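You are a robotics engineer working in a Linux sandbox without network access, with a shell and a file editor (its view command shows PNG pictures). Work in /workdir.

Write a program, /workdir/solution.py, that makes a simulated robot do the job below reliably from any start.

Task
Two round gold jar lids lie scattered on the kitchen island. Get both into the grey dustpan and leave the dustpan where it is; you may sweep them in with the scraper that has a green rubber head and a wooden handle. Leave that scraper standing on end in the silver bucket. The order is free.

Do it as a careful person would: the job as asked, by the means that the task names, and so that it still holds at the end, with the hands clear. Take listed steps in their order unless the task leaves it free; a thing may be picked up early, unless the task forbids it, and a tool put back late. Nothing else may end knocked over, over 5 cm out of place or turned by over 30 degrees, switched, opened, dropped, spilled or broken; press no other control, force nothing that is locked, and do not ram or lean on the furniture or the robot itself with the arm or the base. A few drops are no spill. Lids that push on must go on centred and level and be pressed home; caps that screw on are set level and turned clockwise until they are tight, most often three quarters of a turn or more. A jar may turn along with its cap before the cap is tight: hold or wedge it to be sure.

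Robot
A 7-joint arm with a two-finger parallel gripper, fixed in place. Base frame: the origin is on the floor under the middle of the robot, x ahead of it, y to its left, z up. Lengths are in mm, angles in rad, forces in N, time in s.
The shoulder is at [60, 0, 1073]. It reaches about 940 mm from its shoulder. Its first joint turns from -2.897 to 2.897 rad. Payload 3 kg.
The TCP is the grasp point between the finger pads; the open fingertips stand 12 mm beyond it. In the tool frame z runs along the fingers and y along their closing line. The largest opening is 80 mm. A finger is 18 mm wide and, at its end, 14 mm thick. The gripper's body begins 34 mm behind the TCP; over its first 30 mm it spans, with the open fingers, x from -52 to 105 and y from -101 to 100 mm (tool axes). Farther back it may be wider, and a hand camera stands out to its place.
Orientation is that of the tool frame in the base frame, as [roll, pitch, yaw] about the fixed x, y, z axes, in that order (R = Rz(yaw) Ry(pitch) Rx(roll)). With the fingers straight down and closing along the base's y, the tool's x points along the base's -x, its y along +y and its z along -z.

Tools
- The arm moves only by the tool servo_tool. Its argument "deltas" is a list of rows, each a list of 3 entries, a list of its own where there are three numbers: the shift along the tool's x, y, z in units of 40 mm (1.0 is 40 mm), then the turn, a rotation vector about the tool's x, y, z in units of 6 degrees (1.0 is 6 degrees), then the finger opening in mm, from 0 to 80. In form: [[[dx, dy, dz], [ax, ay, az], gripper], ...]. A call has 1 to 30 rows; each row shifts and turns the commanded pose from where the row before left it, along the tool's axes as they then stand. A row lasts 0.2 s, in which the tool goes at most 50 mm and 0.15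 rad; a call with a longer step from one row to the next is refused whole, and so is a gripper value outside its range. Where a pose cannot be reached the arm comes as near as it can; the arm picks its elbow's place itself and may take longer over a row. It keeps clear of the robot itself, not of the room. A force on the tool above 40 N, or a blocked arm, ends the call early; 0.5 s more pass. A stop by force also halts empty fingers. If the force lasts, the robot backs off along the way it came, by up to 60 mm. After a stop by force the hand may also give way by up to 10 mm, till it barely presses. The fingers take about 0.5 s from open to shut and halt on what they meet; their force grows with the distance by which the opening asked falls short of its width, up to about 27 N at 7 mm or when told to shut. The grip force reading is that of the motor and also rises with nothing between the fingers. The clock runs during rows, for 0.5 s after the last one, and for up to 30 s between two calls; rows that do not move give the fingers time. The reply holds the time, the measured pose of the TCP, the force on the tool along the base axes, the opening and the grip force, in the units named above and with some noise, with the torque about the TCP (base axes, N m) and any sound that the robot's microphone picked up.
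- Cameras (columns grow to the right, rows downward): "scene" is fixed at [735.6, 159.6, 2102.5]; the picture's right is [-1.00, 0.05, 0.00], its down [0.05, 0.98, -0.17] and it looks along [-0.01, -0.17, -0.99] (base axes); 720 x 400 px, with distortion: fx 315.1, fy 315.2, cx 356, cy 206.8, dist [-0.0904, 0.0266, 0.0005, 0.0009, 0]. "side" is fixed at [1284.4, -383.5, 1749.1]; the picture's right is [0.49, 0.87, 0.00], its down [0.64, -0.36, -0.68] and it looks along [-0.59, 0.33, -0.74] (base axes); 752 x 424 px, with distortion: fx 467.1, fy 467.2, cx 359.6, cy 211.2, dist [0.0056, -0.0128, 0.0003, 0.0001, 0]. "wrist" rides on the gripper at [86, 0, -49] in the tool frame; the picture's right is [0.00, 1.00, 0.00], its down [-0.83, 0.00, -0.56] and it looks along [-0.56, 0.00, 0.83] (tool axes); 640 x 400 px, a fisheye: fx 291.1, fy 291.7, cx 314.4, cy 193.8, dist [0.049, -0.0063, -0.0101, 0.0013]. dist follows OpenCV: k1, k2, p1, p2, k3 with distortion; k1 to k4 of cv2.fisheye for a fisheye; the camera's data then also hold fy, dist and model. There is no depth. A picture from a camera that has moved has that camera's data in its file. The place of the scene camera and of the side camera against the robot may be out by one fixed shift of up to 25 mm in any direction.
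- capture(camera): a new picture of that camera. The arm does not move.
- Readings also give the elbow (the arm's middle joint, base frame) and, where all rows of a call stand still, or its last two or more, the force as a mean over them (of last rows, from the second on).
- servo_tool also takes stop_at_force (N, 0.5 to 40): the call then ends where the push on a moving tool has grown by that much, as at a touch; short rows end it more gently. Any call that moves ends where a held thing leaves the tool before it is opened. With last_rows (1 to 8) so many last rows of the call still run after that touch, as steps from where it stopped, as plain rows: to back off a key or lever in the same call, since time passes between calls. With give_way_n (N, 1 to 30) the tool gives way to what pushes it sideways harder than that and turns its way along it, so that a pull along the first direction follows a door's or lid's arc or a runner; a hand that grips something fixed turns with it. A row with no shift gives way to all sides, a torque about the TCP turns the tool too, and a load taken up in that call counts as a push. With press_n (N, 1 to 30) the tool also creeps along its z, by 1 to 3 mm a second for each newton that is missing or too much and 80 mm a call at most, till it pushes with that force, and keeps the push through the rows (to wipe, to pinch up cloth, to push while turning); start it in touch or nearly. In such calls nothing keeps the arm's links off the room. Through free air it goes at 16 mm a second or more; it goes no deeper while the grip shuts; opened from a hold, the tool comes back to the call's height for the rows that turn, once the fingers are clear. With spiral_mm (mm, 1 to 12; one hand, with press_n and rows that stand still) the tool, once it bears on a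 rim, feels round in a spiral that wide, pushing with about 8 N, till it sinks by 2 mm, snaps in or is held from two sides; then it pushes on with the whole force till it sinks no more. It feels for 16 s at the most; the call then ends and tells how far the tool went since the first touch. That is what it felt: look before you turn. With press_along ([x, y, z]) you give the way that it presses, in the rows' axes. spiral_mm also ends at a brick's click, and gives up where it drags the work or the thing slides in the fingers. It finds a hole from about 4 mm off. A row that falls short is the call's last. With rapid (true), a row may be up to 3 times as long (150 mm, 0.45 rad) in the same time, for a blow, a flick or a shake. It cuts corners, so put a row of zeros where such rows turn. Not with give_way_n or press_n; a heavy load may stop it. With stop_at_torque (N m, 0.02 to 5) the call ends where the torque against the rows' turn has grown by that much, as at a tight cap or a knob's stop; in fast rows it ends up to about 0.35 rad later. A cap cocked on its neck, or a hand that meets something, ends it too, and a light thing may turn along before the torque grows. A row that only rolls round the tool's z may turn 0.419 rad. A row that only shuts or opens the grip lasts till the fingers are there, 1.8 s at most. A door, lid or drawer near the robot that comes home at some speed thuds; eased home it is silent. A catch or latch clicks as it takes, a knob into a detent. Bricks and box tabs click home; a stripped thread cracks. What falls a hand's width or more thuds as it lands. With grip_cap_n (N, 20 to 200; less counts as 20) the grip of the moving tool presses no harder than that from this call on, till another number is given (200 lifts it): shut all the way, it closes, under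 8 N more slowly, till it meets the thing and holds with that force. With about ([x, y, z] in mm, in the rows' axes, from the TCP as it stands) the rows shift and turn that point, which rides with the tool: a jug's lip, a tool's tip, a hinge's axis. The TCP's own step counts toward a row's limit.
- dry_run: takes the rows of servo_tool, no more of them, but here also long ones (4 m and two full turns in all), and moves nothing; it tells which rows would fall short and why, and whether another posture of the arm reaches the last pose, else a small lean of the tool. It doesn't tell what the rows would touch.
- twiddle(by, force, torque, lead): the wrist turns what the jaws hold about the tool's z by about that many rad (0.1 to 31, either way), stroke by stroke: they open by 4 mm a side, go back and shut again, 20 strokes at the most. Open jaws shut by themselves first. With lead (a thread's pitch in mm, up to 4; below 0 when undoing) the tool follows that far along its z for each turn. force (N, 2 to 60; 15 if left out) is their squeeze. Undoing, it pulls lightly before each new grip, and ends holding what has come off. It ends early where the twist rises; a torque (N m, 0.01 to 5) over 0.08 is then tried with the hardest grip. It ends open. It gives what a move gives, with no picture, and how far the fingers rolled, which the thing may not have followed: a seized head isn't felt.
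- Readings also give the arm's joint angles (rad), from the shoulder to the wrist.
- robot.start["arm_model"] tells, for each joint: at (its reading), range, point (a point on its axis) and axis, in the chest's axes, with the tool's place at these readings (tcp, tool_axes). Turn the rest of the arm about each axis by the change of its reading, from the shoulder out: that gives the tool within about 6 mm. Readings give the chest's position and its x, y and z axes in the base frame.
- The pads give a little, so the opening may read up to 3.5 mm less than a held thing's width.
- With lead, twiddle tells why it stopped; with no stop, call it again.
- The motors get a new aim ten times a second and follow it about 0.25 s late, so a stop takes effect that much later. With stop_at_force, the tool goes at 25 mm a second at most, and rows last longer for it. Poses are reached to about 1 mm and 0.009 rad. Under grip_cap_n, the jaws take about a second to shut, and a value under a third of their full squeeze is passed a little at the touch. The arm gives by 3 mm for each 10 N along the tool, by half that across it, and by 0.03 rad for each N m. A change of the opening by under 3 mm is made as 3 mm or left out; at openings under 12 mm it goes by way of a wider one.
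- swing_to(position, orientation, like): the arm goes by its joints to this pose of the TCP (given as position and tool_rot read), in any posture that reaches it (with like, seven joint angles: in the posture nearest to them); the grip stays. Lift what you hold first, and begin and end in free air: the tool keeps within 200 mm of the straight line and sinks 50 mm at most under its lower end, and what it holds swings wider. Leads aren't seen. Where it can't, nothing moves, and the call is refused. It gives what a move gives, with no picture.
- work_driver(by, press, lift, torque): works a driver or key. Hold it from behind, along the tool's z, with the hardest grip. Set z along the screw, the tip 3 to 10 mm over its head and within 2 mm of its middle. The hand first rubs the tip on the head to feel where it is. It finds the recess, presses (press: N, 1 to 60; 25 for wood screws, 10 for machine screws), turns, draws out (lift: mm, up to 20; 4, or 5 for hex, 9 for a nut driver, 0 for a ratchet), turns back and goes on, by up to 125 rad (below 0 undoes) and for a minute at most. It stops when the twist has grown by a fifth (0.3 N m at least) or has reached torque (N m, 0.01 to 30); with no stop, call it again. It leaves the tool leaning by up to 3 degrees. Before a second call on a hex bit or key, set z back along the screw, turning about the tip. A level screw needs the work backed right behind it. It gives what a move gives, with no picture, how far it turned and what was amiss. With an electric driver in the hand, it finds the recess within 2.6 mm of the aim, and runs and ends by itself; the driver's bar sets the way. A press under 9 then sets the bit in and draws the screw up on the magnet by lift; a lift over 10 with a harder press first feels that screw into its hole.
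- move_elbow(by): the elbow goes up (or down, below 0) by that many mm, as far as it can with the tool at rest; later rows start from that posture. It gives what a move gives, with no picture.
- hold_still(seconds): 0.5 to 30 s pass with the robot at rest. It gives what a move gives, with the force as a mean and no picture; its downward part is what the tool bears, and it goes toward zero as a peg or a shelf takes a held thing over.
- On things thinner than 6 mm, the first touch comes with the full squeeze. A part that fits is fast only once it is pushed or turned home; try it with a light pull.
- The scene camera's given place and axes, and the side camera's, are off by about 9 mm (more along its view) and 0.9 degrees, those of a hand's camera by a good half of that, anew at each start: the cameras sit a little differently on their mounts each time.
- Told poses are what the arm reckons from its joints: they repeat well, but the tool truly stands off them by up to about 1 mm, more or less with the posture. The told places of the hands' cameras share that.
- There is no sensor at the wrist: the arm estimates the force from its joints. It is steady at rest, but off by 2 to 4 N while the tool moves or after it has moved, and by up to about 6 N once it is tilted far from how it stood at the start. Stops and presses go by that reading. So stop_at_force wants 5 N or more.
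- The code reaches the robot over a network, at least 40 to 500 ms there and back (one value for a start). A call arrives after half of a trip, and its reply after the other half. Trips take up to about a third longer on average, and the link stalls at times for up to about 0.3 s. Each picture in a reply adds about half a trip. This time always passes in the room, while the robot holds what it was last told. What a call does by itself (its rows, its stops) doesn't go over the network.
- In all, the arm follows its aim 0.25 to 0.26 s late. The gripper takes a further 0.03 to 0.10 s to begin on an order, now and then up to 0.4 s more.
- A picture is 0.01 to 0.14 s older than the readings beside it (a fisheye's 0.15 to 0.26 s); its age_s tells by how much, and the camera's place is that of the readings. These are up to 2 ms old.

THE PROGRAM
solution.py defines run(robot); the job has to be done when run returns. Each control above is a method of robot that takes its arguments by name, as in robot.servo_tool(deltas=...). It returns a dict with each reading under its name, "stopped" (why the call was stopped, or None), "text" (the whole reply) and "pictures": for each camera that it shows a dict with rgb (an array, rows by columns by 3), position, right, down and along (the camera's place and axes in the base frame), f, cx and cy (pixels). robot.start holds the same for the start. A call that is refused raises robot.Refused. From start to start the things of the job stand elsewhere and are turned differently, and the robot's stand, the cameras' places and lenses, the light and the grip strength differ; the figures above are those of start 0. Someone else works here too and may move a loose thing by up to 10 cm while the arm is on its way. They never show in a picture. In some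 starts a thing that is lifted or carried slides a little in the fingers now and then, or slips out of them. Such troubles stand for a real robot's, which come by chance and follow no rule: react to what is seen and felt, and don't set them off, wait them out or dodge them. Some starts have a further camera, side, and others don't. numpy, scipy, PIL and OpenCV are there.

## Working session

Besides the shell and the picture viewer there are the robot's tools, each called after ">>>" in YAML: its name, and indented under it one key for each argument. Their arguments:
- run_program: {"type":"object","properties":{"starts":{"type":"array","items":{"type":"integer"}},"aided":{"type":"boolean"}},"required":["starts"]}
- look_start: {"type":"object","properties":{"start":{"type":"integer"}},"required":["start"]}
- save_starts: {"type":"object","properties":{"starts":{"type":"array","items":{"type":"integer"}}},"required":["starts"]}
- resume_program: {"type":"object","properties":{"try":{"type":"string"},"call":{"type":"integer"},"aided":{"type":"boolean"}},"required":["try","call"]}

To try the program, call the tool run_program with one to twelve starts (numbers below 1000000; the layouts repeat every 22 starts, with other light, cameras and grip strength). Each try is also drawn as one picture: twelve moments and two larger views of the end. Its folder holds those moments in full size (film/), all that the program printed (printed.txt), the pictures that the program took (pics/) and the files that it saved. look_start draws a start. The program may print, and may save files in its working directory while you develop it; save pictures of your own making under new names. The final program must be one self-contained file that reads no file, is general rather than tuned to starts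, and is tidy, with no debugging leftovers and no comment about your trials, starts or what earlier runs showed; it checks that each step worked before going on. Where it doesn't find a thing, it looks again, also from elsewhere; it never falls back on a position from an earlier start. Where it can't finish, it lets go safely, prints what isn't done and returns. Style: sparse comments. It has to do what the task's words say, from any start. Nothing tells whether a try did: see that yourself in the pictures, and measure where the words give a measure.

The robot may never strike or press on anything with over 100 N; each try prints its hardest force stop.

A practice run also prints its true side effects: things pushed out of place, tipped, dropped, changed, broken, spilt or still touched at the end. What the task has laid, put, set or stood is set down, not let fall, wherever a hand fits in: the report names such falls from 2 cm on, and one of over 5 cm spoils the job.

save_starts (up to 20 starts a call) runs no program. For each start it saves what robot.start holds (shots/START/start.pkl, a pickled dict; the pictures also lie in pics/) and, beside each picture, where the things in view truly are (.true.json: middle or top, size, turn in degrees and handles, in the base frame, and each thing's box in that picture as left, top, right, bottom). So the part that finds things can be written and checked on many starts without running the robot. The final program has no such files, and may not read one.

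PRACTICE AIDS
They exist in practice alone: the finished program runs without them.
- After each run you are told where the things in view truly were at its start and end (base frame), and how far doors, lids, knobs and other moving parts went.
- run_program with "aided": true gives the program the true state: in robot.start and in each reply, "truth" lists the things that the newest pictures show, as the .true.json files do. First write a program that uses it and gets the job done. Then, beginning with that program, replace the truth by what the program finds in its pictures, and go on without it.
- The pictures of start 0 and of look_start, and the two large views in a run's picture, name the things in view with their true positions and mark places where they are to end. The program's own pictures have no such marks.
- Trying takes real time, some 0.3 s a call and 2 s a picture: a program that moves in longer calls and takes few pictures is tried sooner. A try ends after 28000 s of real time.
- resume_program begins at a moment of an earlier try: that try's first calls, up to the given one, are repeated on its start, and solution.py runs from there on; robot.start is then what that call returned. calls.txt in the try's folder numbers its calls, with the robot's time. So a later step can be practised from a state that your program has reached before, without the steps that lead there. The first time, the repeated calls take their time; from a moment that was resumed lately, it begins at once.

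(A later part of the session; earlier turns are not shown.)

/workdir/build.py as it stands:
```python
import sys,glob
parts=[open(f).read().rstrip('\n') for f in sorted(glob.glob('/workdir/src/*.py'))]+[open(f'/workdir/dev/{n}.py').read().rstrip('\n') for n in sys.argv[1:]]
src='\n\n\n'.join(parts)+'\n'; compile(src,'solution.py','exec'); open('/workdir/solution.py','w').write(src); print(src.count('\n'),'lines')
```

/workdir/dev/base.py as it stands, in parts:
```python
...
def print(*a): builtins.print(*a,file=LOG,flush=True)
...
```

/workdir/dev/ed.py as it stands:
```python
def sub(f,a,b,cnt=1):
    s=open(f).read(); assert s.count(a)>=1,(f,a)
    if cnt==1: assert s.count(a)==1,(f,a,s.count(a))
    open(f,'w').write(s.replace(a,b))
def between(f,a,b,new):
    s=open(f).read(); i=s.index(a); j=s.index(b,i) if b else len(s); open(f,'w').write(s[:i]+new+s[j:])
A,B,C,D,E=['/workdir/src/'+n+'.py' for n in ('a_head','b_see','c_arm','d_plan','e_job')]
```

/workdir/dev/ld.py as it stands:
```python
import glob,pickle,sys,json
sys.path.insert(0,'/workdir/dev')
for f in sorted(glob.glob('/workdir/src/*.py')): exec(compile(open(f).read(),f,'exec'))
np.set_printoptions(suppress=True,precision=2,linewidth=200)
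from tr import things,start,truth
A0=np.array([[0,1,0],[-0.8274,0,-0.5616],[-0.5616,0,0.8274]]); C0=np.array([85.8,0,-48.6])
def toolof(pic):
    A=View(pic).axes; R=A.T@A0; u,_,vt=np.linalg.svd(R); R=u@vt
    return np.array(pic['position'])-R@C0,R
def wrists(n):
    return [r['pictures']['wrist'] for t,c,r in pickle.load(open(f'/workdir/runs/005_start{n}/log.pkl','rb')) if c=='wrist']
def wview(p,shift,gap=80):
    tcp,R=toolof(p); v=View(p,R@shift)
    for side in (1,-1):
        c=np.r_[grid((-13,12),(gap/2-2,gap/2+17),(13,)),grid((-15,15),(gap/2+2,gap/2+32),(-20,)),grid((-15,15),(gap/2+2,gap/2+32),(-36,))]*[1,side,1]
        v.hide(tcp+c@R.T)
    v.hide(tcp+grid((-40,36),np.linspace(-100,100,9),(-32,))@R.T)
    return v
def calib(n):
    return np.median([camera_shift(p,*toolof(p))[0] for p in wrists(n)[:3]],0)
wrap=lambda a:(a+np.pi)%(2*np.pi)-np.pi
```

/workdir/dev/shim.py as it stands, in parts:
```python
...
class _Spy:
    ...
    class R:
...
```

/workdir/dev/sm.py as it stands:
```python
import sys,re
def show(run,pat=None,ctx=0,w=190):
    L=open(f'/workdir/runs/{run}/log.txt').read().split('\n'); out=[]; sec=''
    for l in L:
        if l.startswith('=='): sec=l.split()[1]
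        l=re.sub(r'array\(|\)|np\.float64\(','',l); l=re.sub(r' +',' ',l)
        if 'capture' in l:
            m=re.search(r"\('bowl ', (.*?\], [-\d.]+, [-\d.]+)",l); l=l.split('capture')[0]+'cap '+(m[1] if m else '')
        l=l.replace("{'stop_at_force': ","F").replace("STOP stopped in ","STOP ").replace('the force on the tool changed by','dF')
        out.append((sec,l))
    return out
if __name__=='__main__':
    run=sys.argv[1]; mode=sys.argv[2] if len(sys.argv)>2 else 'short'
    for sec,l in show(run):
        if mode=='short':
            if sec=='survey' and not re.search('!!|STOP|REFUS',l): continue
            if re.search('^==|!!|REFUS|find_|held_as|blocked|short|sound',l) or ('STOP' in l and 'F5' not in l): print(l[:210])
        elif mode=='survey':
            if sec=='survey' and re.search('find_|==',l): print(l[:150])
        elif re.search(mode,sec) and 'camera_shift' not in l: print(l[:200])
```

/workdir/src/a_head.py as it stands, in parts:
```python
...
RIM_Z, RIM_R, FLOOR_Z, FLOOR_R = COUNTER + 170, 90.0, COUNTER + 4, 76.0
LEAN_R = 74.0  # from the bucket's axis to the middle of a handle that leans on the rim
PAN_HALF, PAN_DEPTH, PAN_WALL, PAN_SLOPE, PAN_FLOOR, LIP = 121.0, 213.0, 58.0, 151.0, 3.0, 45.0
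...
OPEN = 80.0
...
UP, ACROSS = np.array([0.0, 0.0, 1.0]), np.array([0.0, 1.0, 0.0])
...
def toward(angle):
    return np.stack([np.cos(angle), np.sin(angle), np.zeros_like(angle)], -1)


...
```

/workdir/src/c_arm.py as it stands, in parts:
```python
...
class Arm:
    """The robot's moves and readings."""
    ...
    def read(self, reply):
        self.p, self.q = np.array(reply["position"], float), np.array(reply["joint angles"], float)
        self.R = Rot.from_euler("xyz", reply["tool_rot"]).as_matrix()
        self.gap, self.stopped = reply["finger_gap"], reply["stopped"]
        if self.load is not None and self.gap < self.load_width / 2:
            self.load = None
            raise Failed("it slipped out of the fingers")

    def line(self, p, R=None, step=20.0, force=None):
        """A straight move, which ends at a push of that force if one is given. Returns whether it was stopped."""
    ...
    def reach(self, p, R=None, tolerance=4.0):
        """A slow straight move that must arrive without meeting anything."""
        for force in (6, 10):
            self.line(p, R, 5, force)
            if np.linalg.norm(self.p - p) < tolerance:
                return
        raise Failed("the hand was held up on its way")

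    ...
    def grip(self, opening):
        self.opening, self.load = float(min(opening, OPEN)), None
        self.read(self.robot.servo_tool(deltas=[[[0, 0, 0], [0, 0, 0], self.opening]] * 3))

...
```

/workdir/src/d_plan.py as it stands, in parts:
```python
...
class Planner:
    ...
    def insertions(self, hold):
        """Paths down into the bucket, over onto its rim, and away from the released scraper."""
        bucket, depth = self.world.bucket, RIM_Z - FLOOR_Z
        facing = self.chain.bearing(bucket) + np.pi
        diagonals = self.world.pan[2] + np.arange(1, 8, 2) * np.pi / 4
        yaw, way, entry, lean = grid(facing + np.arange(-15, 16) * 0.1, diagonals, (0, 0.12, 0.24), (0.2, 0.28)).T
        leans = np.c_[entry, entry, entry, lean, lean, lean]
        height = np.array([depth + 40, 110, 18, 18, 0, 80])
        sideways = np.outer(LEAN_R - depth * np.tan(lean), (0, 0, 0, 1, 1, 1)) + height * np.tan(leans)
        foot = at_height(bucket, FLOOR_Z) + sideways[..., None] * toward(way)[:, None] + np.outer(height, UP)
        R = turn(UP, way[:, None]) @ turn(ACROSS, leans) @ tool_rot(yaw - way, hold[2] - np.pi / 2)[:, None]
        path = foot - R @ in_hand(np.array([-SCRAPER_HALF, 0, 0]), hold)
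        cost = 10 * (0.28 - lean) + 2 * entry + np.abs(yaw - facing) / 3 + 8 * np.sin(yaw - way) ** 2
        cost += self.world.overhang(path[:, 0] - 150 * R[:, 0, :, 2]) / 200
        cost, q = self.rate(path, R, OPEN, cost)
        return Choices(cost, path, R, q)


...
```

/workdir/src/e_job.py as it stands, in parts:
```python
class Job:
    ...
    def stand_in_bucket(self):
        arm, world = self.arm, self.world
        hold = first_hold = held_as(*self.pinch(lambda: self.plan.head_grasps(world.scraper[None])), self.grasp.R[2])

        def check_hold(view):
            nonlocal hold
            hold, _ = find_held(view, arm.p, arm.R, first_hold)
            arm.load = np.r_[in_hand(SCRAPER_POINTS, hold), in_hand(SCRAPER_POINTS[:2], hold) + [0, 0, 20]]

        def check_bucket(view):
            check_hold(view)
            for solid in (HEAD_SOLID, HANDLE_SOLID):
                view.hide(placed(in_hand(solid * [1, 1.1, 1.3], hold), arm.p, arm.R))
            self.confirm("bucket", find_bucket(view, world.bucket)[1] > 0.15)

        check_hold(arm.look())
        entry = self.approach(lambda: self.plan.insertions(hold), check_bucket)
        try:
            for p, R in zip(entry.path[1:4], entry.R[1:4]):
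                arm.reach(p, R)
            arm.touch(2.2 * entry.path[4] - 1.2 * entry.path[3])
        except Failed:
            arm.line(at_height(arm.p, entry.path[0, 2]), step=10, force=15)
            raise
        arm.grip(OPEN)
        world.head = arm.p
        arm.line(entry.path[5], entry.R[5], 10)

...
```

```bash
cd /workdir; for s in 0 1 3 4 6 7 10 11 13 19; do echo "--- $s"; python dev/sm.py 013_start$s stand_in | tail -9 | cut -c1-150; done
```

```text
--- 0
 final {'cost': 0.38} [ 686.95 -121.09 1230.48]
 #101 servo 20 F6} t 202.2 p [768.9, -203.3, 1271.6] F [-2.6, -1.8, 3.2] gap 48.2 q [-0.15 0.16 -0.11 1.7 -1.33 0.5 -1.62] 
 #102 servo 19 F6} t 206.6 p [769.2, -203.2, 1180.3] F [-2.4, -2.8, 2.9] gap 48.2 q [-0.13 0.23 -0.14 1.78 -1.59 0.47 -1.31] 
 #103 servo 20 F6} t 211.3 p [698.8, -133.7, 1169.4] F [-3.0, -5.0, 2.9] gap 48.2 q [-0. 0.01 -0.08 2.14 -2.06 0.82 -0.83] 
 #104 servo 30 F5} t 215.9 p [703.3, -137.5, 1153.4] F [-3.3, -2.9, 3.7] gap 48.2 q [-0. 0.04 -0.08 2.14 -2.09 0.83 -0.79] STOP row 20: dF as much as 
 #105 cap [730.0, -165.0, 1055.0], 134.0, 105
 #106 servo 3 {} t 218.0 p [703.3, -137.5, 1153.5] F [-3.2, -3.0, 3.6] gap 80.0 q [-0. 0.04 -0.08 2.14 -2.09 0.83 -0.79] 
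 #107 cap [729.0, -163.0, 1054.0], 134.0, 107
 #108 servo 9 {} t 221.1 p [687.0, -120.5, 1230.3] F [-3.3, -4.5, 3.9] gap 80.0 q [ 0.01 -0.09 -0.07 2.13 -1.95 0.79 -0.98] 
--- 1
 #92 servo 20 F6} t 177.4 p [869.1, 133.4, 1273.9] F [-0.4, 1.8, -0.2] gap 48.6 q [0.01 0.55 0.01 1.18 1.37 0.96 1.53] 
 #93 servo 19 F6} t 182.1 p [875.9, 143.2, 1179.8] F [-0.4, 1.1, 1.9] gap 48.6 q [0. 0.6 0.06 1.28 1.46 0.9 1.34] 
 #94 servo 14 F6} t 185.6 p [828.3, 94.5, 1172.1] F [2.2, 1.8, 2.2] gap 47.1 q [-0.14 0.45 0.11 1.58 1.7 1.03 1.04] 
 #95 servo 30 F5} t 192.2 p [833.4, 99.0, 1144.8] F [0.2, 0.6, 2.5] gap 46.9 q [-0.14 0.49 0.12 1.57 1.72 1.03 0.99] 
 #96 servo 12 F5} t 193.8 p [833.5, 98.9, 1144.6] F [-1.0, 0.3, 2.9] gap 46.9 q [-0.14 0.49 0.12 1.57 1.72 1.03 0.99] STOP row 4: dF as much as was as
 #97 cap [861.0, 132.0, 1053.0], -134.0, 109
 #98 servo 3 {} t 196.0 p [833.5, 98.9, 1144.7] F [-1.2, 0.3, 2.4] gap 80.0 q [-0.14 0.49 0.12 1.57 1.72 1.03 0.99] 
 #99 cap [862.0, 131.0, 1053.0], -132.0, 109
 #100 servo 10 {} t 199.4 p [815.7, 82.1, 1233.4] F [-0.6, 2.4, 2.4] gap 80.0 q [-0.15 0.36 0.1 1.57 1.63 1.04 1.16] 
--- 3
 final {'cost': 1.59} [ 820.18 90.81 1224.26]
 #123 servo 20 F6} t 259.0 p [870.9, 142.5, 1263.7] F [-1.4, 0.6, 0.3] gap 47.2 q [0.01 0.55 0.03 1.24 1.61 0.97 1.34] 
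 #124 servo 19 F6} t 263.5 p [879.7, 151.5, 1171.6] F [-1.5, -1.4, 0.2] gap 47.2 q [-0.01 0.64 0.07 1.29 1.69 0.97 1.16] 
 #125 servo 14 F6} t 266.9 p [832.7, 104.2, 1162.2] F [1.1, -0.7, -0.2] gap 47.2 q [-0.14 0.5 0.11 1.58 1.88 1.14 0.9 ] 
 #126 servo 30 F5} t 270.9 p [835.2, 105.9, 1149.1] F [0.0, 0.1, 1.1] gap 47.2 q [-0.14 0.53 0.11 1.57 1.88 1.14 0.88] STOP row 17: dF as much as was 
 #127 cap [859.0, 130.0, 1056.0], -139.0, 104
 #128 servo 3 {} t 273.0 p [835.2, 105.9, 1149.1] F [0.0, 0.1, 0.9] gap 80.0 q [-0.14 0.53 0.11 1.57 1.88 1.14 0.88] 
 #129 cap [859.0, 130.0, 1056.0], -139.0, 104
 #130 servo 8 {} t 275.9 p [820.1, 90.8, 1224.7] F [-0.3, -0.5, 1.1] gap 80.0 q [-0.16 0.41 0.11 1.59 1.83 1.13 1. ] 
--- 4
 final {'cost': 1.52} [ 822.83 83.65 1227.69]
 #189 servo 20 F6} t 392.3 p [873.2, 135.3, 1267.2] F [-1.3, 4.3, -1.2] gap 47.6 q [-0.07 0.56 0.12 1.22 1.58 0.95 1.34] 
 #190 servo 19 F6} t 396.8 p [881.5, 143.5, 1175.3] F [-2.6, 4.4, -2.4] gap 47.6 q [-0.04 0.64 0.1 1.29 1.68 0.95 1.16] 
 #191 servo 14 F6} t 400.3 p [834.8, 97.2, 1166.2] F [-0.2, 5.0, -2.1] gap 47.6 q [-0.18 0.51 0.14 1.57 1.86 1.14 0.91] 
 #192 servo 30 F5} t 405.1 p [838.4, 100.6, 1150.7] F [-0.8, 5.8, -1.4] gap 47.6 q [-0.18 0.54 0.15 1.56 1.87 1.14 0.89] STOP row 20: dF as much as wa
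 #193 cap [862.0, 129.0, 1055.0], -135.0, 105
 #194 servo 3 {} t 407.3 p [838.4, 100.6, 1150.7] F [-0.7, 5.9, -1.7] gap 79.8 q [-0.18 0.54 0.15 1.56 1.87 1.14 0.89] 
 #195 cap [870.0, 145.0, 1041.0], -122.0, 121
 #196 servo 9 {} t 410.5 p [821.8, 82.7, 1227.5] F [-1.7, 5.1, -1.3] gap 79.8 q [-0.2 0.41 0.14 1.58 1.83 1.14 1. ] 
--- 6
 final {'cost': 1.92} [ 518.28 643.16 1228.63]
 #112 servo 20 F6} t 220.0 p [517.7, 715.7, 1268.5] F [6.5, 0.3, 0.9] gap 46.2 q [0.84 0.67 0.03 1.04 1.55 0.96 1.42] 
 #113 servo 19 F6} t 224.4 p [517.5, 727.1, 1176.5] F [5.1, 0.6, 3.0] gap 46.2 q [0.82 0.74 0.09 1.13 1.62 0.94 1.24] 
 #114 servo 14 F6} t 227.8 p [518.2, 661.1, 1166.6] F [4.5, 2.8, 0.7] gap 46.2 q [0.67 0.58 0.16 1.45 1.81 1.09 0.95] 
 #115 servo 30 F5} t 233.6 p [518.2, 667.0, 1145.2] F [4.9, 1.2, 2.3] gap 46.2 q [0.67 0.62 0.17 1.44 1.82 1.09 0.92] STOP row 25: dF as much as was a
 #116 cap [514.0, 702.0, 1055.0], -89.0, 105
 #117 servo 3 {} t 235.7 p [518.3, 667.0, 1145.2] F [5.0, 1.4, 1.8] gap 80.1 q [0.67 0.62 0.17 1.44 1.82 1.09 0.92] 
 #118 cap [515.0, 703.0, 1053.0], -87.0, 110
 #119 servo 9 {} t 238.8 p [517.8, 643.2, 1228.1] F [5.4, 1.8, 0.6] gap 80.1 q [0.64 0.48 0.17 1.47 1.78 1.08 1.03] 
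--- 7
 final {'cost': 1.48} [ 827.88 31.85 1228.66]
 #116 servo 20 F6} t 255.4 p [878.4, 83.8, 1268.0] F [-1.9, -1.4, 0.4] gap 48.6 q [-0.03 0.56 -0.01 1.16 1.36 0.97 1.55] 
 #117 servo 19 F6} t 260.0 p [885.8, 92.2, 1176.0] F [-2.4, -1.9, 1.5] gap 48.6 q [-0.05 0.61 0.04 1.27 1.46 0.91 1.35] 
 #118 servo 14 F6} t 263.6 p [840.9, 44.4, 1167.0] F [-0.3, -1.1, -0.5] gap 48.6 q [-0.19 0.49 0.09 1.53 1.68 1.05 1.07] 
 #119 servo 30 F5} t 267.5 p [843.0, 46.2, 1155.8] F [-1.9, -1.4, 1.4] gap 48.6 q [-0.19 0.5 0.09 1.53 1.69 1.05 1.06] STOP row 15: dF as much as was 
 #120 cap [869.0, 76.0, 1055.0], -135.0, 105
 #121 servo 3 {} t 270.0 p [843.0, 46.2, 1155.8] F [-1.8, -1.2, 1.0] gap 79.5 q [-0.19 0.5 0.09 1.53 1.69 1.05 1.06] 
 #122 cap [867.0, 75.0, 1055.0], -136.0, 106
 #123 servo 8 {} t 273.4 p [828.3, 31.3, 1228.3] F [-1.5, -1.3, 0.1] gap 79.5 q [-0.21 0.4 0.08 1.53 1.64 1.06 1.18] 
--- 10
 final {'cost': 1.63} [ 823.99 90.29 1223.58]
 #119 servo 20 F6} t 256.6 p [874.2, 140.6, 1263.2] F [1.1, -1.3, -0.1] gap 46.4 q [0.02 0.56 0.01 1.19 1.49 0.95 1.44] 
 #120 servo 19 F6} t 261.2 p [884.0, 150.4, 1170.1] F [2.4, -1.2, -0.9] gap 46.4 q [0.01 0.65 0.05 1.25 1.57 0.93 1.26] 
 #121 servo 14 F6} t 264.7 p [835.7, 103.0, 1162.3] F [4.7, -1.1, -1.5] gap 46.4 q [-0.13 0.49 0.1 1.55 1.78 1.07 0.97] 
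 #122 servo 30 F5} t 270.2 p [839.7, 108.0, 1143.7] F [1.9, -1.0, 1.3] gap 46.4 q [-0.13 0.53 0.11 1.54 1.79 1.07 0.94] STOP row 24: dF as much as was
 #123 cap [863.0, 138.0, 1055.0], -132.0, 106
 #124 servo 3 {} t 272.5 p [839.7, 108.0, 1143.7] F [2.2, -0.9, 0.5] gap 80.0 q [-0.13 0.53 0.11 1.54 1.79 1.07 0.94] 
 #125 cap [867.0, 150.0, 1041.0], -115.0, 122
 #126 servo 9 {} t 275.9 p [823.9, 89.8, 1222.9] F [3.5, -0.3, -1.2] gap 80.0 q [-0.15 0.41 0.1 1.56 1.74 1.08 1.07] 
--- 11
 final {'cost': 1.45} [ 828.79 46.39 1223.05]
 #83 servo 20 F6} t 152.8 p [879.6, 99.1, 1262.1] F [-2.7, 0.8, -0.1] gap 47.9 q [-0.04 0.57 0.03 1.16 1.34 0.94 1.55] 
 #84 servo 19 F6} t 157.2 p [887.8, 106.8, 1170.8] F [-0.5, 0.6, 0.1] gap 47.9 q [-0.06 0.63 0.08 1.26 1.44 0.89 1.35] 
 #85 servo 14 F6} t 160.8 p [841.1, 59.2, 1160.5] F [-0.5, 0.4, -0.2] gap 47.9 q [-0.2 0.49 0.13 1.53 1.67 1.03 1.05] 
 #86 servo 30 F5} t 164.2 p [843.6, 61.1, 1151.8] F [0.1, 0.5, 0.8] gap 47.9 q [-0.2 0.51 0.14 1.52 1.67 1.02 1.04] STOP row 14: dF as much as was ask
 #87 cap [867.0, 91.0, 1055.0], -132.0, 105
 #88 servo 3 {} t 166.1 p [843.6, 61.0, 1151.7] F [0.3, 0.4, 0.6] gap 79.8 q [-0.2 0.51 0.14 1.52 1.67 1.02 1.04] 
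 #89 cap [874.0, 99.0, 1040.0], -123.0, 122
 #90 servo 8 {} t 168.9 p [828.8, 46.9, 1222.0] F [-0.3, -0.4, 1.4] gap 79.8 q [-0.22 0.4 0.12 1.53 1.61 1.03 1.17] 
--- 13
 final {'cost': 1.62} [ 818.2 83.16 1226.49]
 #82 servo 20 F6} t 151.1 p [869.2, 135.6, 1265.9] F [-0.3, 3.1, 1.0] gap 48.0 q [0. 0.55 0.04 1.17 1.28 0.94 1.58] 
 #83 servo 19 F6} t 155.5 p [876.8, 143.2, 1173.8] F [-0.9, 2.4, -0.8] gap 48.0 q [-0.01 0.61 0.08 1.27 1.37 0.88 1.4 ] 
 #84 servo 14 F6} t 158.9 p [830.1, 97.0, 1164.7] F [1.0, 3.5, 1.1] gap 48.0 q [-0.15 0.45 0.14 1.56 1.63 0.98 1.07] 
 #85 servo 30 F5} t 163.3 p [833.0, 99.6, 1150.3] F [-1.1, 2.1, 1.1] gap 48.0 q [-0.15 0.48 0.15 1.56 1.64 0.98 1.05] STOP row 19: dF as much as was a
 #86 cap [859.0, 133.0, 1054.0], -132.0, 107
 #87 servo 3 {} t 165.4 p [833.0, 99.5, 1150.3] F [-1.0, 2.2, 0.8] gap 80.0 q [-0.15 0.48 0.15 1.56 1.64 0.98 1.05] 
 #88 cap [860.0, 131.0, 1053.0], -129.0, 108
 #89 servo 8 {} t 168.3 p [818.1, 83.0, 1225.7] F [-0.4, 3.0, 0.5] gap 80.0 q [-0.17 0.37 0.13 1.56 1.57 1. 1.19] 
--- 19
 final {'cost': 1.87} [ 814.81 81.76 1237.76]
 #93 servo 20 F6} t 176.9 p [837.6, 104.3, 1270.4] F [-0.2, 0.4, -1.2] gap 50.7 q [-0.06 0.41 0.04 1.41 1.55 0.99 1.31] 
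 #94 servo 19 F6} t 181.4 p [853.8, 121.1, 1179.4] F [0.0, 0.6, -3.1] gap 50.7 q [-0.06 0.52 0.07 1.44 1.64 0.96 1.15] 
 #95 servo 8 F6} t 183.7 p [827.8, 94.3, 1175.8] F [2.6, 2.3, -2.1] gap 50.7 q [-0.12 0.44 0.08 1.57 1.7 1.03 1.05] 
 #96 servo 30 F5} t 187.9 p [829.8, 96.1, 1161.9] F [1.2, -0.1, 0.2] gap 50.7 q [-0.12 0.46 0.08 1.57 1.7 1.03 1.03] STOP row 17: dF as much as was as
 #97 cap [860.0, 131.0, 1054.0], -134.0, 107
 #98 servo 3 {} t 190.1 p [829.8, 96.1, 1161.9] F [1.0, -0.1, -0.2] gap 79.7 q [-0.12 0.46 0.08 1.57 1.7 1.03 1.03] 
 #99 cap [860.0, 129.0, 1054.0], -132.0, 108
 #100 servo 8 {} t 193.2 p [815.2, 82.2, 1237.5] F [-1.2, -0.2, -1.6] gap 79.7 q [-0.13 0.36 0.07 1.56 1.64 1.05 1.16] 
```

```bash
cd /workdir; python dev/sm.py 013_start4 short; echo; python dev/sm.py 013_start10 short
```

```text
== move_lid [0]
 find_lids [[[673.29, 140.19, 30.18], 0.99], [[723.79, 230.04, 27.16], 0.77]]
 find_lip [[554.59, 251.64, -0. ], 0.91]
== move_lid [1]
 find_lids [[[719.41, 227.7 , 26.73], 1.0]]
 #45 swing 0 t 91.1 p [574.1, 307.6, 967.6] F [0.6, -0.8, -1.4] gap 0.0 q [ 0.45 0.31 0.03 1.93 0.27 1.01 -2.05] STOP the held thing left the tool; the commanded pose is now the measured one 
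!! Failed in travel_to_best it slipped out of the fingers
!! Failed in approach it slipped out of the fingers
!! Failed in move_lid it slipped out of the fingers
== let_go []
== move_lid [1]
 find_lids [[[511.26, 371.47, 31.88], 0.82], [[455.96, 219.14, 28.84], 0.51]]
!! Failed in move_lid the fingers did not get hold of it
== let_go []
== move_lid [1]
 find_lids [[[526.7 , 367.56, 26.45], 0.76]]
 find_lip [[557.13, 258.8 , 0.02], 0.86]
== lay_elsewhere 
 find_scraper [[810.74, 333.51, 6.2 ], 0.95]
== stand_in_bucket []
 find_scraper [[647.88, 246.71, 4.97], 0.87]
 #135 servo 12 F6} t 277.1 p [673.6, 148.8, 938.1] F [-0.1, -0.7, 2.0] gap 66.1 q [ 0.14 0.41 0.06 1.87 0.23 0.89 -1.78] STOP row 12: dF as much as was asked; the commanded pose now lies on the row's line, as f
!! Failed in stand_in_bucket something lies under a finger
== let_go []
== lay_elsewhere 
 find_scraper [[705.42, 220.84, 4.94], 0.7]
== stand_in_bucket []
 find_scraper [[639.28, 272.91, 4.72], 0.88]
 held_as [-97.19 30.52 0.2 ]
 find_held [[-95.16, 26.78, 0.19], 18395.19]
 find_held [[-97.26, 28.07, 0.18], 19337.07]
 find_bucket [[904.89, 171.14], 0.41]

== move_lid [0]
 find_lids [[[673.17, 140.22, 29.89], 0.97], [[722.18, 228.72, 26.46], 1.0]]
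 find_lip [[553.95, 249.05, -0. ], 0.91]
== move_lid [1]
 find_lids [[[718.94, 227.65, 26.23], 1.0]]
 find_lip [[554.16, 233.35, -0.02], 0.8]
== stand_in_bucket []
 find_scraper [[817.18, 327.79, 3.11], 0.83]
!! Failed in stand_in_bucket something lies under a finger
== let_go []
== drag []
 find_scraper [[856.16, 401.49, 3.16], 0.94]
== stand_in_bucket []
 find_scraper [[735.07, 309.49, 3.18], 0.86]
 held_as [-98.29 29.82 0.2 ]
 find_held [[-99.2 , 30.09, 0.2 ], 20638.74]
 find_held [[-89.8 , 39.09, 0.28], 23710.25]
 find_bucket [[897.56, 162.26], 0.47]
```

```bash
cd /workdir; sed -n 185,198p runs/013_start4/calls.txt | cut -c1-200; cat > dev/exp1.py <<'EOF'
MODE = 1
def run(robot):
    arm = Arm.__new__(Arm); arm.robot = robot; arm.opening = 0.0; arm.load = None; arm.read(robot.start)
    def show(tag):
        rep = robot.capture(camera="wrist"); T = rep["truth"]; T = T["things"] if isinstance(T, dict) else T
        f = robot.hold_still(seconds=0.5)["force"]
        print(tag, arm.p.round(1), arm.gap, f, [(t["centre"], t["yaw"], t["tilt"]) for t in T if "scraper" in t["name"]])
    show("touched")
    if MODE == 1:
        for k in range(2):
            arm.line(arm.p + 1.0 * UP); show("up")
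    arm.grip(OPEN); show("open")
EOF
python build.py exp1
```

```text
185 384.0 s swing_to
186 385.1 s swing_to
187 385.7 s capture
188 387.6 s servo_tool
189 392.3 s servo_tool
190 396.8 s servo_tool
191 400.3 s servo_tool
192 405.1 s servo_tool
193 405.7 s capture
194 407.3 s servo_tool
195 407.9 s capture
196 410.5 s servo_tool
197 413.5 s swing_to
198 415.1 s swing_to
1100 lines
```

>>> resume_program:
  try: "013_start4"
  call: 192
  aided: true

```text
start 4: the program ran to its end; ended at 415 s after 11 calls; force stops 0; side effects: none; picture: runs/014_start4/film.png
truly, at the start (base frame, mm): salsa jar lid middle [670.0, 140.0, 922.0], turned -90.0 degrees; dustpan middle [382.0, 250.0, 947.0], turned 0.0 degrees; pesto jar lid middle [720.0, 230.0, 922.0], turned -90.0 degrees; bowl scraper middle [809.0, 335.0, 919.0], turned -5.0 degrees; ice bucket top [910.0, 180.0, 919.0], turned -90.0 degrees; napkin pack middle [390.0, 600.0, 997.0], turned -78.0 degrees; napkin holder middle [390.0, 600.0, 981.0], turned -78.0 degrees; bouquet middle [689.0, 592.0, 1227.0], turned -90.0 degrees; pen middle [620.0, 420.0, 919.0], turned -15.0 degrees; flower vase middle [670.0, 590.0, 1025.0], turned -90.0 degrees
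truly, at the end (base frame, mm): salsa jar lid middle [456.0, 223.0, 927.0], turned -77.0 degrees; dustpan middle [382.0, 253.0, 947.0], turned 2.0 degrees; pesto jar lid middle [424.0, 280.0, 926.0], turned -178.0 degrees; bowl scraper middle [870.0, 145.0, 1041.0], turned -123.0 degrees; ice bucket top [910.0, 179.0, 919.0], turned -90.0 degrees; ice bucket middle [910.0, 179.0, 1000.0], turned -90.0 degrees; bag clip middle [1055.0, 216.0, 921.0], turned -49.0 degrees; bag clip jaw middle [1064.0, 219.0, 920.0], turned to -0.0 degrees (shut 0.0, open 20.0); coaster middle [880.0, 480.0, 919.0], turned -90.0 degrees
truly, parts that move: bag clip jaw turns from 0 (shut) to 20 (open) degrees: -0 at the start, -0 to -0 on the way, -0 at the end
touched [ 838.5  100.6 1150.8] 47.6 [-0.8, 5.9, -1.6] [([862.0, 129.0, 1055.0], -135.0, 105)]
up [ 838.8  100.4 1151.5] 47.6 [-1.4, 5.4, -1.8] [([862.0, 128.0, 1056.0], -135.0, 105)]
up [ 838.6  100.5 1152.4] 47.6 [-1.5, 5.5, -1.0] [([862.0, 128.0, 1057.0], -135.0, 105)]
open [ 838.6  100.6 1152.4] 79.8 [-1.5, 5.5, -0.4] [([870.0, 145.0, 1041.0], -123.0, 121)]
```

```bash
cd /workdir; cat > dev/exp1.py <<'EOF'
def run(robot):
    arm = Arm.__new__(Arm); arm.robot = robot; arm.opening = 0.0; arm.load = None; arm.read(robot.start)
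    def show(tag):
        rep = robot.capture(camera="wrist"); T = rep["truth"]; T = T["things"] if isinstance(T, dict) else T
        f = robot.hold_still(seconds=0.5)["force"]
        t = [t for t in T if "scraper" in t["name"]][0]
        print(tag, arm.p.round(1), arm.gap, f, t["centre"], t["yaw"], t["tilt"], {k: v for k, v in t.items() if k not in ("name", "centre", "yaw", "tilt", "box", "size")})
        return np.array(t["centre"]), np.radians(t["yaw"]), np.radians(t["tilt"] - 90)
    c, way, lean = show("touched")
    axis = np.cos(lean) * UP + np.sin(lean) * toward(way)
    print("roll of pads off level", np.degrees(np.arcsin(arm.R[2, 1])))
    rim = c + axis * (RIM_Z - c[2]) / axis[2]
    def about(point, T, extra=0):
        arm.line(point + T @ (arm.p - point) + extra, T @ arm.R, 3)
    EXP
    show("before")
    arm.grip(OPEN); show("open"); robot.hold_still(seconds=10); show("later")
EOF
cat > dev/mkexp.sh <<'EOF'
cd /workdir; python - "$1" <<'PY'
import sys
s=open('dev/exp1.py').read().replace('EXP',sys.argv[1]); open('dev/exp.py','w').write(s)
PY
python build.py exp
EOF
bash dev/mkexp.sh 'arm.line(arm.p+5*UP); y=arm.R[:,1]; level=np.cross(UP,toward(way)); level*=np.sign(level@y); a=np.arctan2(np.cross(y,level)@axis,y@level); print("skew",np.degrees(a)); about(c,turn(axis,a),2*toward(way)); arm.touch(arm.p-10*UP); arm.line(arm.p+0.7*UP)'
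```

```text
1105 lines
```

>>> resume_program:
  try: "013_start4"
  call: 192
  aided: true

```text
start 4: the program ran to its end; ended at 431 s after 14 calls; force stops 0; side effects: none; picture: runs/015_start4/film.png
truly, at the start (base frame, mm): salsa jar lid middle [670.0, 140.0, 922.0], turned -90.0 degrees; dustpan middle [382.0, 250.0, 947.0], turned 0.0 degrees; pesto jar lid middle [720.0, 230.0, 922.0], turned -90.0 degrees; bowl scraper middle [809.0, 335.0, 919.0], turned -5.0 degrees; ice bucket top [910.0, 180.0, 919.0], turned -90.0 degrees; napkin pack middle [390.0, 600.0, 997.0], turned -78.0 degrees; napkin holder middle [390.0, 600.0, 981.0], turned -78.0 degrees; bouquet middle [689.0, 592.0, 1227.0], turned -90.0 degrees; pen middle [620.0, 420.0, 919.0], turned -15.0 degrees; flower vase middle [670.0, 590.0, 1025.0], turned -90.0 degrees
truly, at the end (base frame, mm): salsa jar lid middle [456.0, 223.0, 927.0], turned -77.0 degrees; dustpan middle [382.0, 253.0, 947.0], turned 2.0 degrees; pesto jar lid middle [424.0, 280.0, 926.0], turned -178.0 degrees; bowl scraper middle [862.0, 129.0, 1054.0], turned -137.0 degrees; ice bucket top [909.0, 179.0, 919.0], turned -90.0 degrees; ice bucket middle [909.0, 179.0, 1000.0], turned -90.0 degrees; bag clip middle [1055.0, 216.0, 921.0], turned -49.0 degrees; bag clip jaw middle [1064.0, 219.0, 920.0], turned to -0.0 degrees (shut 0.0, open 20.0); coaster middle [880.0, 480.0, 919.0], turned -90.0 degrees; pen middle [620.0, 421.0, 919.0], turned -15.0 degrees
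truly, parts that move: bag clip jaw turns from 0 (shut) to 20 (open) degrees: -0 at the start, -0 to -0 on the way, -0 at the end
touched [ 838.5  100.6 1150.8] 47.6 [-0.9, 5.9, -1.6] [862.0, 129.0, 1055.0] -135.0 105 {'foot_top_z': [918.0, 1193.0]}
roll of pads off level 3.0492878770035325
skew -12.370250189464421
before [ 835.3   99.3 1148.5] 47.6 [-0.4, 4.5, -0.5] [863.0, 129.0, 1055.0] -136.0 108 {'foot_top_z': [920.0, 1190.0]}
open [ 835.3   99.3 1148.5] 79.5 [-0.4, 4.5, 0.1] [862.0, 129.0, 1054.0] -137.0 108 {'foot_top_z': [918.0, 1189.0]}
later [ 835.3   99.3 1148.5] 79.5 [-0.4, 4.7, 0.2] [862.0, 129.0, 1054.0] -137.0 108 {'foot_top_z': [918.0, 1189.0]}
```

```bash
cd /workdir; bash dev/mkexp.sh 'arm.line(arm.p+5*UP); about(c,np.eye(3),4*toward(way)); arm.touch(arm.p-10*UP); arm.line(arm.p+0.7*UP)'
```

```text
1105 lines
```

>>> resume_program:
  try: "013_start4"
  call: 192
  aided: true

```text
start 4: the program ran to its end; ended at 429 s after 14 calls; force stops 0; side effects: none; picture: runs/016_start4/film.png
truly, at the start (base frame, mm): salsa jar lid middle [670.0, 140.0, 922.0], turned -90.0 degrees; dustpan middle [382.0, 250.0, 947.0], turned 0.0 degrees; pesto jar lid middle [720.0, 230.0, 922.0], turned -90.0 degrees; bowl scraper middle [809.0, 335.0, 919.0], turned -5.0 degrees; ice bucket top [910.0, 180.0, 919.0], turned -90.0 degrees; napkin pack middle [390.0, 600.0, 997.0], turned -78.0 degrees; napkin holder middle [390.0, 600.0, 981.0], turned -78.0 degrees; bouquet middle [689.0, 592.0, 1227.0], turned -90.0 degrees; pen middle [620.0, 420.0, 919.0], turned -15.0 degrees; flower vase middle [670.0, 590.0, 1025.0], turned -90.0 degrees
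truly, at the end (base frame, mm): salsa jar lid middle [456.0, 223.0, 927.0], turned -77.0 degrees; dustpan middle [382.0, 253.0, 947.0], turned 2.0 degrees; pesto jar lid middle [424.0, 280.0, 926.0], turned -178.0 degrees; bowl scraper middle [861.0, 128.0, 1054.0], turned -134.0 degrees; ice bucket top [909.0, 178.0, 919.0], turned -92.0 degrees; ice bucket middle [909.0, 178.0, 1000.0], turned -92.0 degrees; bag clip middle [1055.0, 216.0, 921.0], turned -49.0 degrees; bag clip jaw middle [1064.0, 219.0, 920.0], turned to -0.0 degrees (shut 0.0, open 20.0); coaster middle [880.0, 480.0, 919.0], turned -90.0 degrees
truly, parts that move: bag clip jaw turns from 0 (shut) to 20 (open) degrees: -0 at the start, -0 to -0 on the way, -0 at the end
touched [ 838.5  100.6 1150.8] 47.6 [-0.9, 5.9, -1.6] [862.0, 129.0, 1055.0] -135.0 105 {'foot_top_z': [918.0, 1193.0]}
roll of pads off level 3.0492878770035325
before [ 835.6   97.5 1148.9] 47.6 [0.4, 4.2, -1.1] [861.0, 129.0, 1055.0] -134.0 107 {'foot_top_z': [919.0, 1191.0]}
open [ 835.6   97.5 1149. ] 79.8 [0.4, 4.3, -0.5] [861.0, 128.0, 1054.0] -134.0 108 {'foot_top_z': [918.0, 1190.0]}
later [ 835.6   97.5 1149. ] 79.8 [0.4, 4.3, -0.5] [861.0, 128.0, 1054.0] -134.0 108 {'foot_top_z': [918.0, 1190.0]}
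```

```bash
cd /workdir; bash dev/mkexp.sh 'arm.line(arm.p+5*UP); y=arm.R[:,1]; level=np.cross(UP,toward(way)); level*=np.sign(level@y); a=np.arctan2(np.cross(y,level)@axis,y@level); print("skew",np.degrees(a)); about(c,turn(axis,a),-8*toward(way)); arm.touch(arm.p-10*UP); arm.line(arm.p+0.7*UP)'
```

```text
1105 lines
```

>>> resume_program:
  try: "013_start4"
  call: 192
  aided: true

```text
start 4: the program ran to its end; ended at 429 s after 14 calls; force stops 0; side effects: none; picture: runs/017_start4/film.png
truly, at the start (base frame, mm): salsa jar lid middle [670.0, 140.0, 922.0], turned -90.0 degrees; dustpan middle [382.0, 250.0, 947.0], turned 0.0 degrees; pesto jar lid middle [720.0, 230.0, 922.0], turned -90.0 degrees; bowl scraper middle [809.0, 335.0, 919.0], turned -5.0 degrees; ice bucket top [910.0, 180.0, 919.0], turned -90.0 degrees; napkin pack middle [390.0, 600.0, 997.0], turned -78.0 degrees; napkin holder middle [390.0, 600.0, 981.0], turned -78.0 degrees; bouquet middle [689.0, 592.0, 1227.0], turned -90.0 degrees; pen middle [620.0, 420.0, 919.0], turned -15.0 degrees; flower vase middle [670.0, 590.0, 1025.0], turned -90.0 degrees
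truly, at the end (base frame, mm): salsa jar lid middle [456.0, 223.0, 927.0], turned -77.0 degrees; dustpan middle [382.0, 253.0, 947.0], turned 2.0 degrees; pesto jar lid middle [424.0, 280.0, 926.0], turned -178.0 degrees; bowl scraper middle [873.0, 144.0, 1041.0], turned -128.0 degrees; ice bucket top [910.0, 179.0, 919.0], turned -90.0 degrees; ice bucket middle [910.0, 179.0, 1000.0], turned -90.0 degrees; bag clip middle [1055.0, 216.0, 921.0], turned -49.0 degrees; bag clip jaw middle [1064.0, 219.0, 920.0], turned to -0.0 degrees (shut 0.0, open 20.0); coaster middle [880.0, 480.0, 919.0], turned -90.0 degrees; pen middle [620.0, 421.0, 919.0], turned -15.0 degrees
truly, parts that move: bag clip jaw turns from 0 (shut) to 20 (open) degrees: -0 at the start, -0 to -0 on the way, -0 at the end
touched [ 838.5  100.6 1150.8] 47.6 [-0.9, 5.9, -1.6] [862.0, 129.0, 1055.0] -135.0 105 {'foot_top_z': [918.0, 1193.0]}
roll of pads off level 3.0492878770035325
skew -12.370250189464421
before [ 842.   106.5 1150.7] 47.6 [0.2, 3.8, 0.0] [867.0, 133.0, 1056.0] -136.0 106 {'foot_top_z': [920.0, 1192.0]}
open [ 842.   106.5 1150.8] 79.8 [0.1, 3.9, 0.6] [873.0, 144.0, 1041.0] -128.0 121 {'foot_top_z': [919.0, 1163.0]}
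later [ 842.   106.5 1150.8] 79.8 [0.2, 4.0, 0.6] [873.0, 144.0, 1041.0] -128.0 121 {'foot_top_z': [919.0, 1163.0]}
```

```bash
cd /workdir; for s in 0 1 3 4 6 7 10 11 13 19; do echo "--- $s"; grep -n "world" runs/013_start$s/log.txt | tail -2 | head -1 | sed 's/.*bucket/bucket/' | cut -c1-60;  python dev/sm.py 013_start$s stand_in | grep -A1 "cap" | grep -B1 find_held | cut -c1-150; done
```

```text
--- 0
bucket': array([ 776.97, -211.01]), 'vase': array([1185.61, 
 #91 cap [892.0, 0.0, 983.0], 171.0, 0
 find_held [[-93.64, 47.11, 0.35], 12001.08]
--
 #99 cap [777.0, -210.0, 1264.0], 80.0, 90
 find_held [[-93.35, 47.16, 0.36], 11236.95]
--- 1
bucket': array([904.58, 174.8 ]), 'vase': array([670.04, 576
 #76 cap [815.0, 332.0, 985.0], -177.0, 0
 find_held [[-94.4 , 47.88, 0.36], 10177.0]
--
 #90 cap [875.0, 145.0, 1261.0], -140.0, 96
 find_held [[-96.29, 49. , 0.36], 10440.3]
--- 3
bucket': array([904.98, 179.26]), 'vase': array([670.97, 588
 #111 cap [656.0, 313.0, 989.0], -90.0, 2
 find_held [[-96.97, 26.9 , 0.18], 20097.56]
--
 #121 cap [875.0, 147.0, 1265.0], -145.0, 96
 find_held [[-93.3 , 26.88, 0.19], 19825.87]
--- 4
bucket': array([908.57, 174.79]), 'vase': array([673.17, 584
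 #176 cap [638.0, 273.0, 988.0], -89.0, 2
 find_held [[-95.16, 26.78, 0.19], 18395.19]
--
 #187 cap [879.0, 145.0, 1261.0], -138.0, 96
 find_held [[-97.26, 28.07, 0.18], 19337.07]
--- 6
bucket': array([515.26, 769.58]), 'vase': array([ 56.1 , 890
 #95 cap [347.0, 782.0, 983.0], -148.0, 0
 find_held [[-102.75, 32.88, 0.2 ], 15548.67]
--
 #110 cap [515.0, 726.0, 1271.0], -90.0, 97
 find_held [[-97.77, 31.12, 0.2 ], 18681.06]
--- 7
bucket': array([914.6 , 123.69]), 'vase': array([672.38, 528
 #101 cap [783.0, 251.0, 984.0], -177.0, 0
 find_held [[-95.92, 47.07, 0.35], 11709.83]
--
 #114 cap [887.0, 95.0, 1264.0], -139.0, 97
 find_held [[-91.21, 46.88, 0.37], 11821.81]
--- 10
bucket': array([911.5 , 181.57]), 'vase': array([670.87, 592
 #107 cap [738.0, 308.0, 985.0], -178.0, 0
 find_held [[-99.2 , 30.09, 0.2 ], 20638.74]
--
 #117 cap [886.0, 162.0, 1274.0], -127.0, 102
 find_held [[-89.8 , 39.09, 0.28], 23710.25]
--- 11
bucket': array([914.42, 136.09]), 'vase': array([674.82, 551
 #66 cap [833.0, 277.0, 982.0], -173.0, 1
 find_held [[-89.08, 45.08, 0.36], 10688.79]
--
 #81 cap [885.0, 109.0, 1260.0], -128.0, 97
 find_held [[-85.53, 44.69, 0.38], 9901.61]
--- 13
bucket': array([905.1 , 175.24]), 'vase': array([669.74, 579
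 #68 cap [760.0, 320.0, 983.0], -175.0, 0
 find_held [[-94.11, 48.34, 0.37], 12056.76]
--
 #80 cap [877.0, 150.0, 1267.0], -128.0, 100
 find_held [[-86.54, 51.45, 0.42], 11091.95]
--- 19
bucket': array([903.89, 174.16]), 'vase': array([668.51, 581
 #78 cap [790.0, 340.0, 984.0], 180.0, 0
 find_held [[-104.94, 52.92, 0.36], 7763.95]
--
 #91 cap [843.0, 113.0, 1261.0], -136.0, 103
 find_held [[-100.09, 49.76, 0.37], 7807.23]
```

```bash
cd /workdir/dev; cat > /tmp/e3.py <<'EOF'
import sys; sys.path.insert(0,'/workdir/dev')
from ed import *
sub(A,"LEAN_R = 74.0  # from the bucket's axis to the middle of a handle that leans on the rim","LEAN_R = 84.0  # how far from the bucket's axis the handle is drawn, so that it surely rests on the rim")
sub(D,"(0, 0.12, 0.24), (0.2, 0.28)).T","(0, 0.12, 0.24), (0.15, 0.22, 0.28)).T")
sub(D,"cost = 10 * (0.28 - lean)","cost = 15 * np.abs(lean - 0.22)")
sub(E,"                arm.reach(p, R)\n","                arm.reach(p, R, 14)\n")
EOF
python /tmp/e3.py; (python t6.py 0 1 2 3 4 5 6 7 8 9 10 > o1.txt &  python t6.py 11 12 13 14 15 16 17 18 19 20 21 > o2.txt; wait); cat o1.txt o2.txt | sed 's/ .* H s/ H s/' | cut -c1-260; cd ..; python build.py shim
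```

```text
0 H s100 t20 I c0.4 k0 n4 lean13 dir225 hand45 room[ 52. 189. 252.] load[ 27.  55. 111.] hand[  9. 153. 101.] over-69 len2.8 droop[19. 55. 99.] start[ 92.  55. 147.] 5s
1 H s100 t20 I c1.6 k0 n5 lean13 dir225 hand57 room[ 43. 223. 255.] load[23. 96. 97.] hand[84. 27. 83.] over-45 len2.7 droop[26. 96. 92.] start[ 60. 168. 137.] 1s
2 H s100 t11 I c1.6 k0 n5 lean13 dir225 hand58 room[ 34. 227. 244.] load[20. 99. 65.] hand[175.  48.  60.] over-45 len2.4 droop[23. 99. 61.] start[ 20. 203.  79.] 5s
3 H s100 t20 I c1.6 k0 n4 lean13 dir225 hand57 room[ 43. 223. 255.] load[ 32.  35. 137.] hand[  9. 138. 117.] over-43 len3.6 droop[ 26.  55. 125.] start[ 92.  55. 147.] 6s
4 H s100 t11 I c1.6 k0 n4 lean13 dir225 hand58 room[ 34. 227. 244.] load[32. 82. 84.] hand[78. 38. 93.] over-45 len2.0 droop[26. 82. 78.] start[ 38. 178.  84.] 7s
5 H s100 t11 I c1.8 k0 n5 lean13 dir225 hand61 room[ 34. 233. 246.] load[ 12. 102.  71.] hand[151.  39.  72.] over-45 len2.4 droop[ 15. 102.  66.] start[ 12. 191.  87.] 6s
6 H s100 t11 I c4.2 k2 n3 lean13 dir135 hand351 room[ 34.  11. 258.] load[  0.  78. 131.] hand[ 52.  -2. 114.] over-63 len2.7 droop[  3.  79. 128.] start[  0. 156. 131.] 7s
7 H s100 t20 I c1.5 k0 n5 lean13 dir225 hand55 room[ 43. 218. 338.] load[ 27. 107.  90.] hand[111.  28.  90.] over-39 len2.3 droop[ 21. 107.  83.] start[ 27. 198. 185.] 5s
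8 H s100 t11 I c0.4 k0 n4 lean13 dir225 hand45 room[ 43. 191. 240.] load[32. 49. 78.] hand[ 82. 161.  78.] over-18 len3.3 droop[26. 77. 71.] start[141. 142.  80.] 12s
9 H s100 t11 I c1.8 k0 n5 lean13 dir225 hand61 room[ 34. 233. 246.] load[32. 90. 69.] hand[186.  24.  79.] over-45 len2.5 droop[26. 90. 62.] start[ 75. 160.  69.] 1s
10 H s100 t20 I c1.6 k0 n6 lean13 dir225 hand57 room[ 43. 223. 255.] load[32. 92. 79.] hand[89. 18. 74.] over-45 len2.8 droop[26. 92. 73.] start[ 46. 162. 142.] 1s
11 H s100 t20 I c1.4 k0 n5 lean13 dir225 hand54 room[ 43. 218. 254.] load[ 30.  94. 104.] hand[56. 38. 86.] over-45 len2.7 droop[ 26.  94. 100.] start[ 57. 185. 154.] 1s
12 H s112 t11 I c2.1 k0 n4 lean13 dir225 hand60 room[ 46. 232. 254.] load[ 32. 124.  78.] hand[151.  23.  53.] over-45 len3.2 droop[ 26. 125.  73.] start[ 65. 161.  84.] 1s
13 H s100 t20 I c1.6 k0 n5 lean13 dir225 hand57 room[ 43. 223. 255.] load[ 32. 102.  69.] hand[131.  32.  66.] over-45 len2.3 droop[ 26. 106.  64.] start[ 55. 185.  97.] 1s
14 H s100 t20 I c0.4 k0 n4 lean13 dir225 hand45 room[ 52. 189. 252.] load[ 27.  55. 111.] hand[  9. 153. 101.] over-69 len2.8 droop[19. 55. 99.] start[ 92.  55. 147.] 5s
15 H s100 t20 I c0.4 k0 n4 lean13 dir225 hand45 room[ 52. 189. 252.] load[ 27.  55. 111.] hand[  9. 153. 101.] over-69 len2.8 droop[19. 55. 99.] start[ 92.  55. 147.] 5s
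16 H s100 t11 I c1.6 k0 n5 lean13 dir225 hand58 room[ 34. 227. 244.] load[10. 85. 49.] hand[124.  31.  56.] over-45 len2.5 droop[13. 85. 44.] start[ 10. 177.  74.] 5s
17 H s100 t20 I c0.4 k0 n4 lean13 dir225 hand45 room[ 52. 189. 252.] load[ 27.  55. 111.] hand[  9. 153. 101.] over-69 len2.8 droop[19. 55. 99.] start[ 92.  55. 147.] 5s
18 H s100 t11 I c1.6 k0 n5 lean13 dir225 hand58 room[ 34. 227. 244.] load[ 5. 90. 55.] hand[125.  38.  60.] over-45 len2.5 droop[ 8. 90. 50.] start[  5. 189.  75.] 5s
19 H s100 t20 I c1.6 k0 n5 lean13 dir225 hand57 room[ 43. 223. 255.] load[32. 90. 85.] hand[115.  17.  74.] over-45 len2.7 droop[26. 90. 80.] start[ 63. 153. 117.] 1s
20 H s100 t11 I c1.4 k0 n5 lean13 dir225 hand54 room[ 34. 222. 242.] load[32. 57. 71.] hand[ 34. 134.  88.] over-33 len3.7 droop[26. 85. 39.] start[141. 136.  71.] 7s
21 H s100 t20 I c1.6 k0 n4 lean13 dir225 hand57 room[ 43. 223. 255.] load[ 32.  35. 137.] hand[  9. 138. 117.] over-43 len3.6 droop[ 26.  55. 125.] start[ 92.  55. 147.] 5s
1167 lines
```

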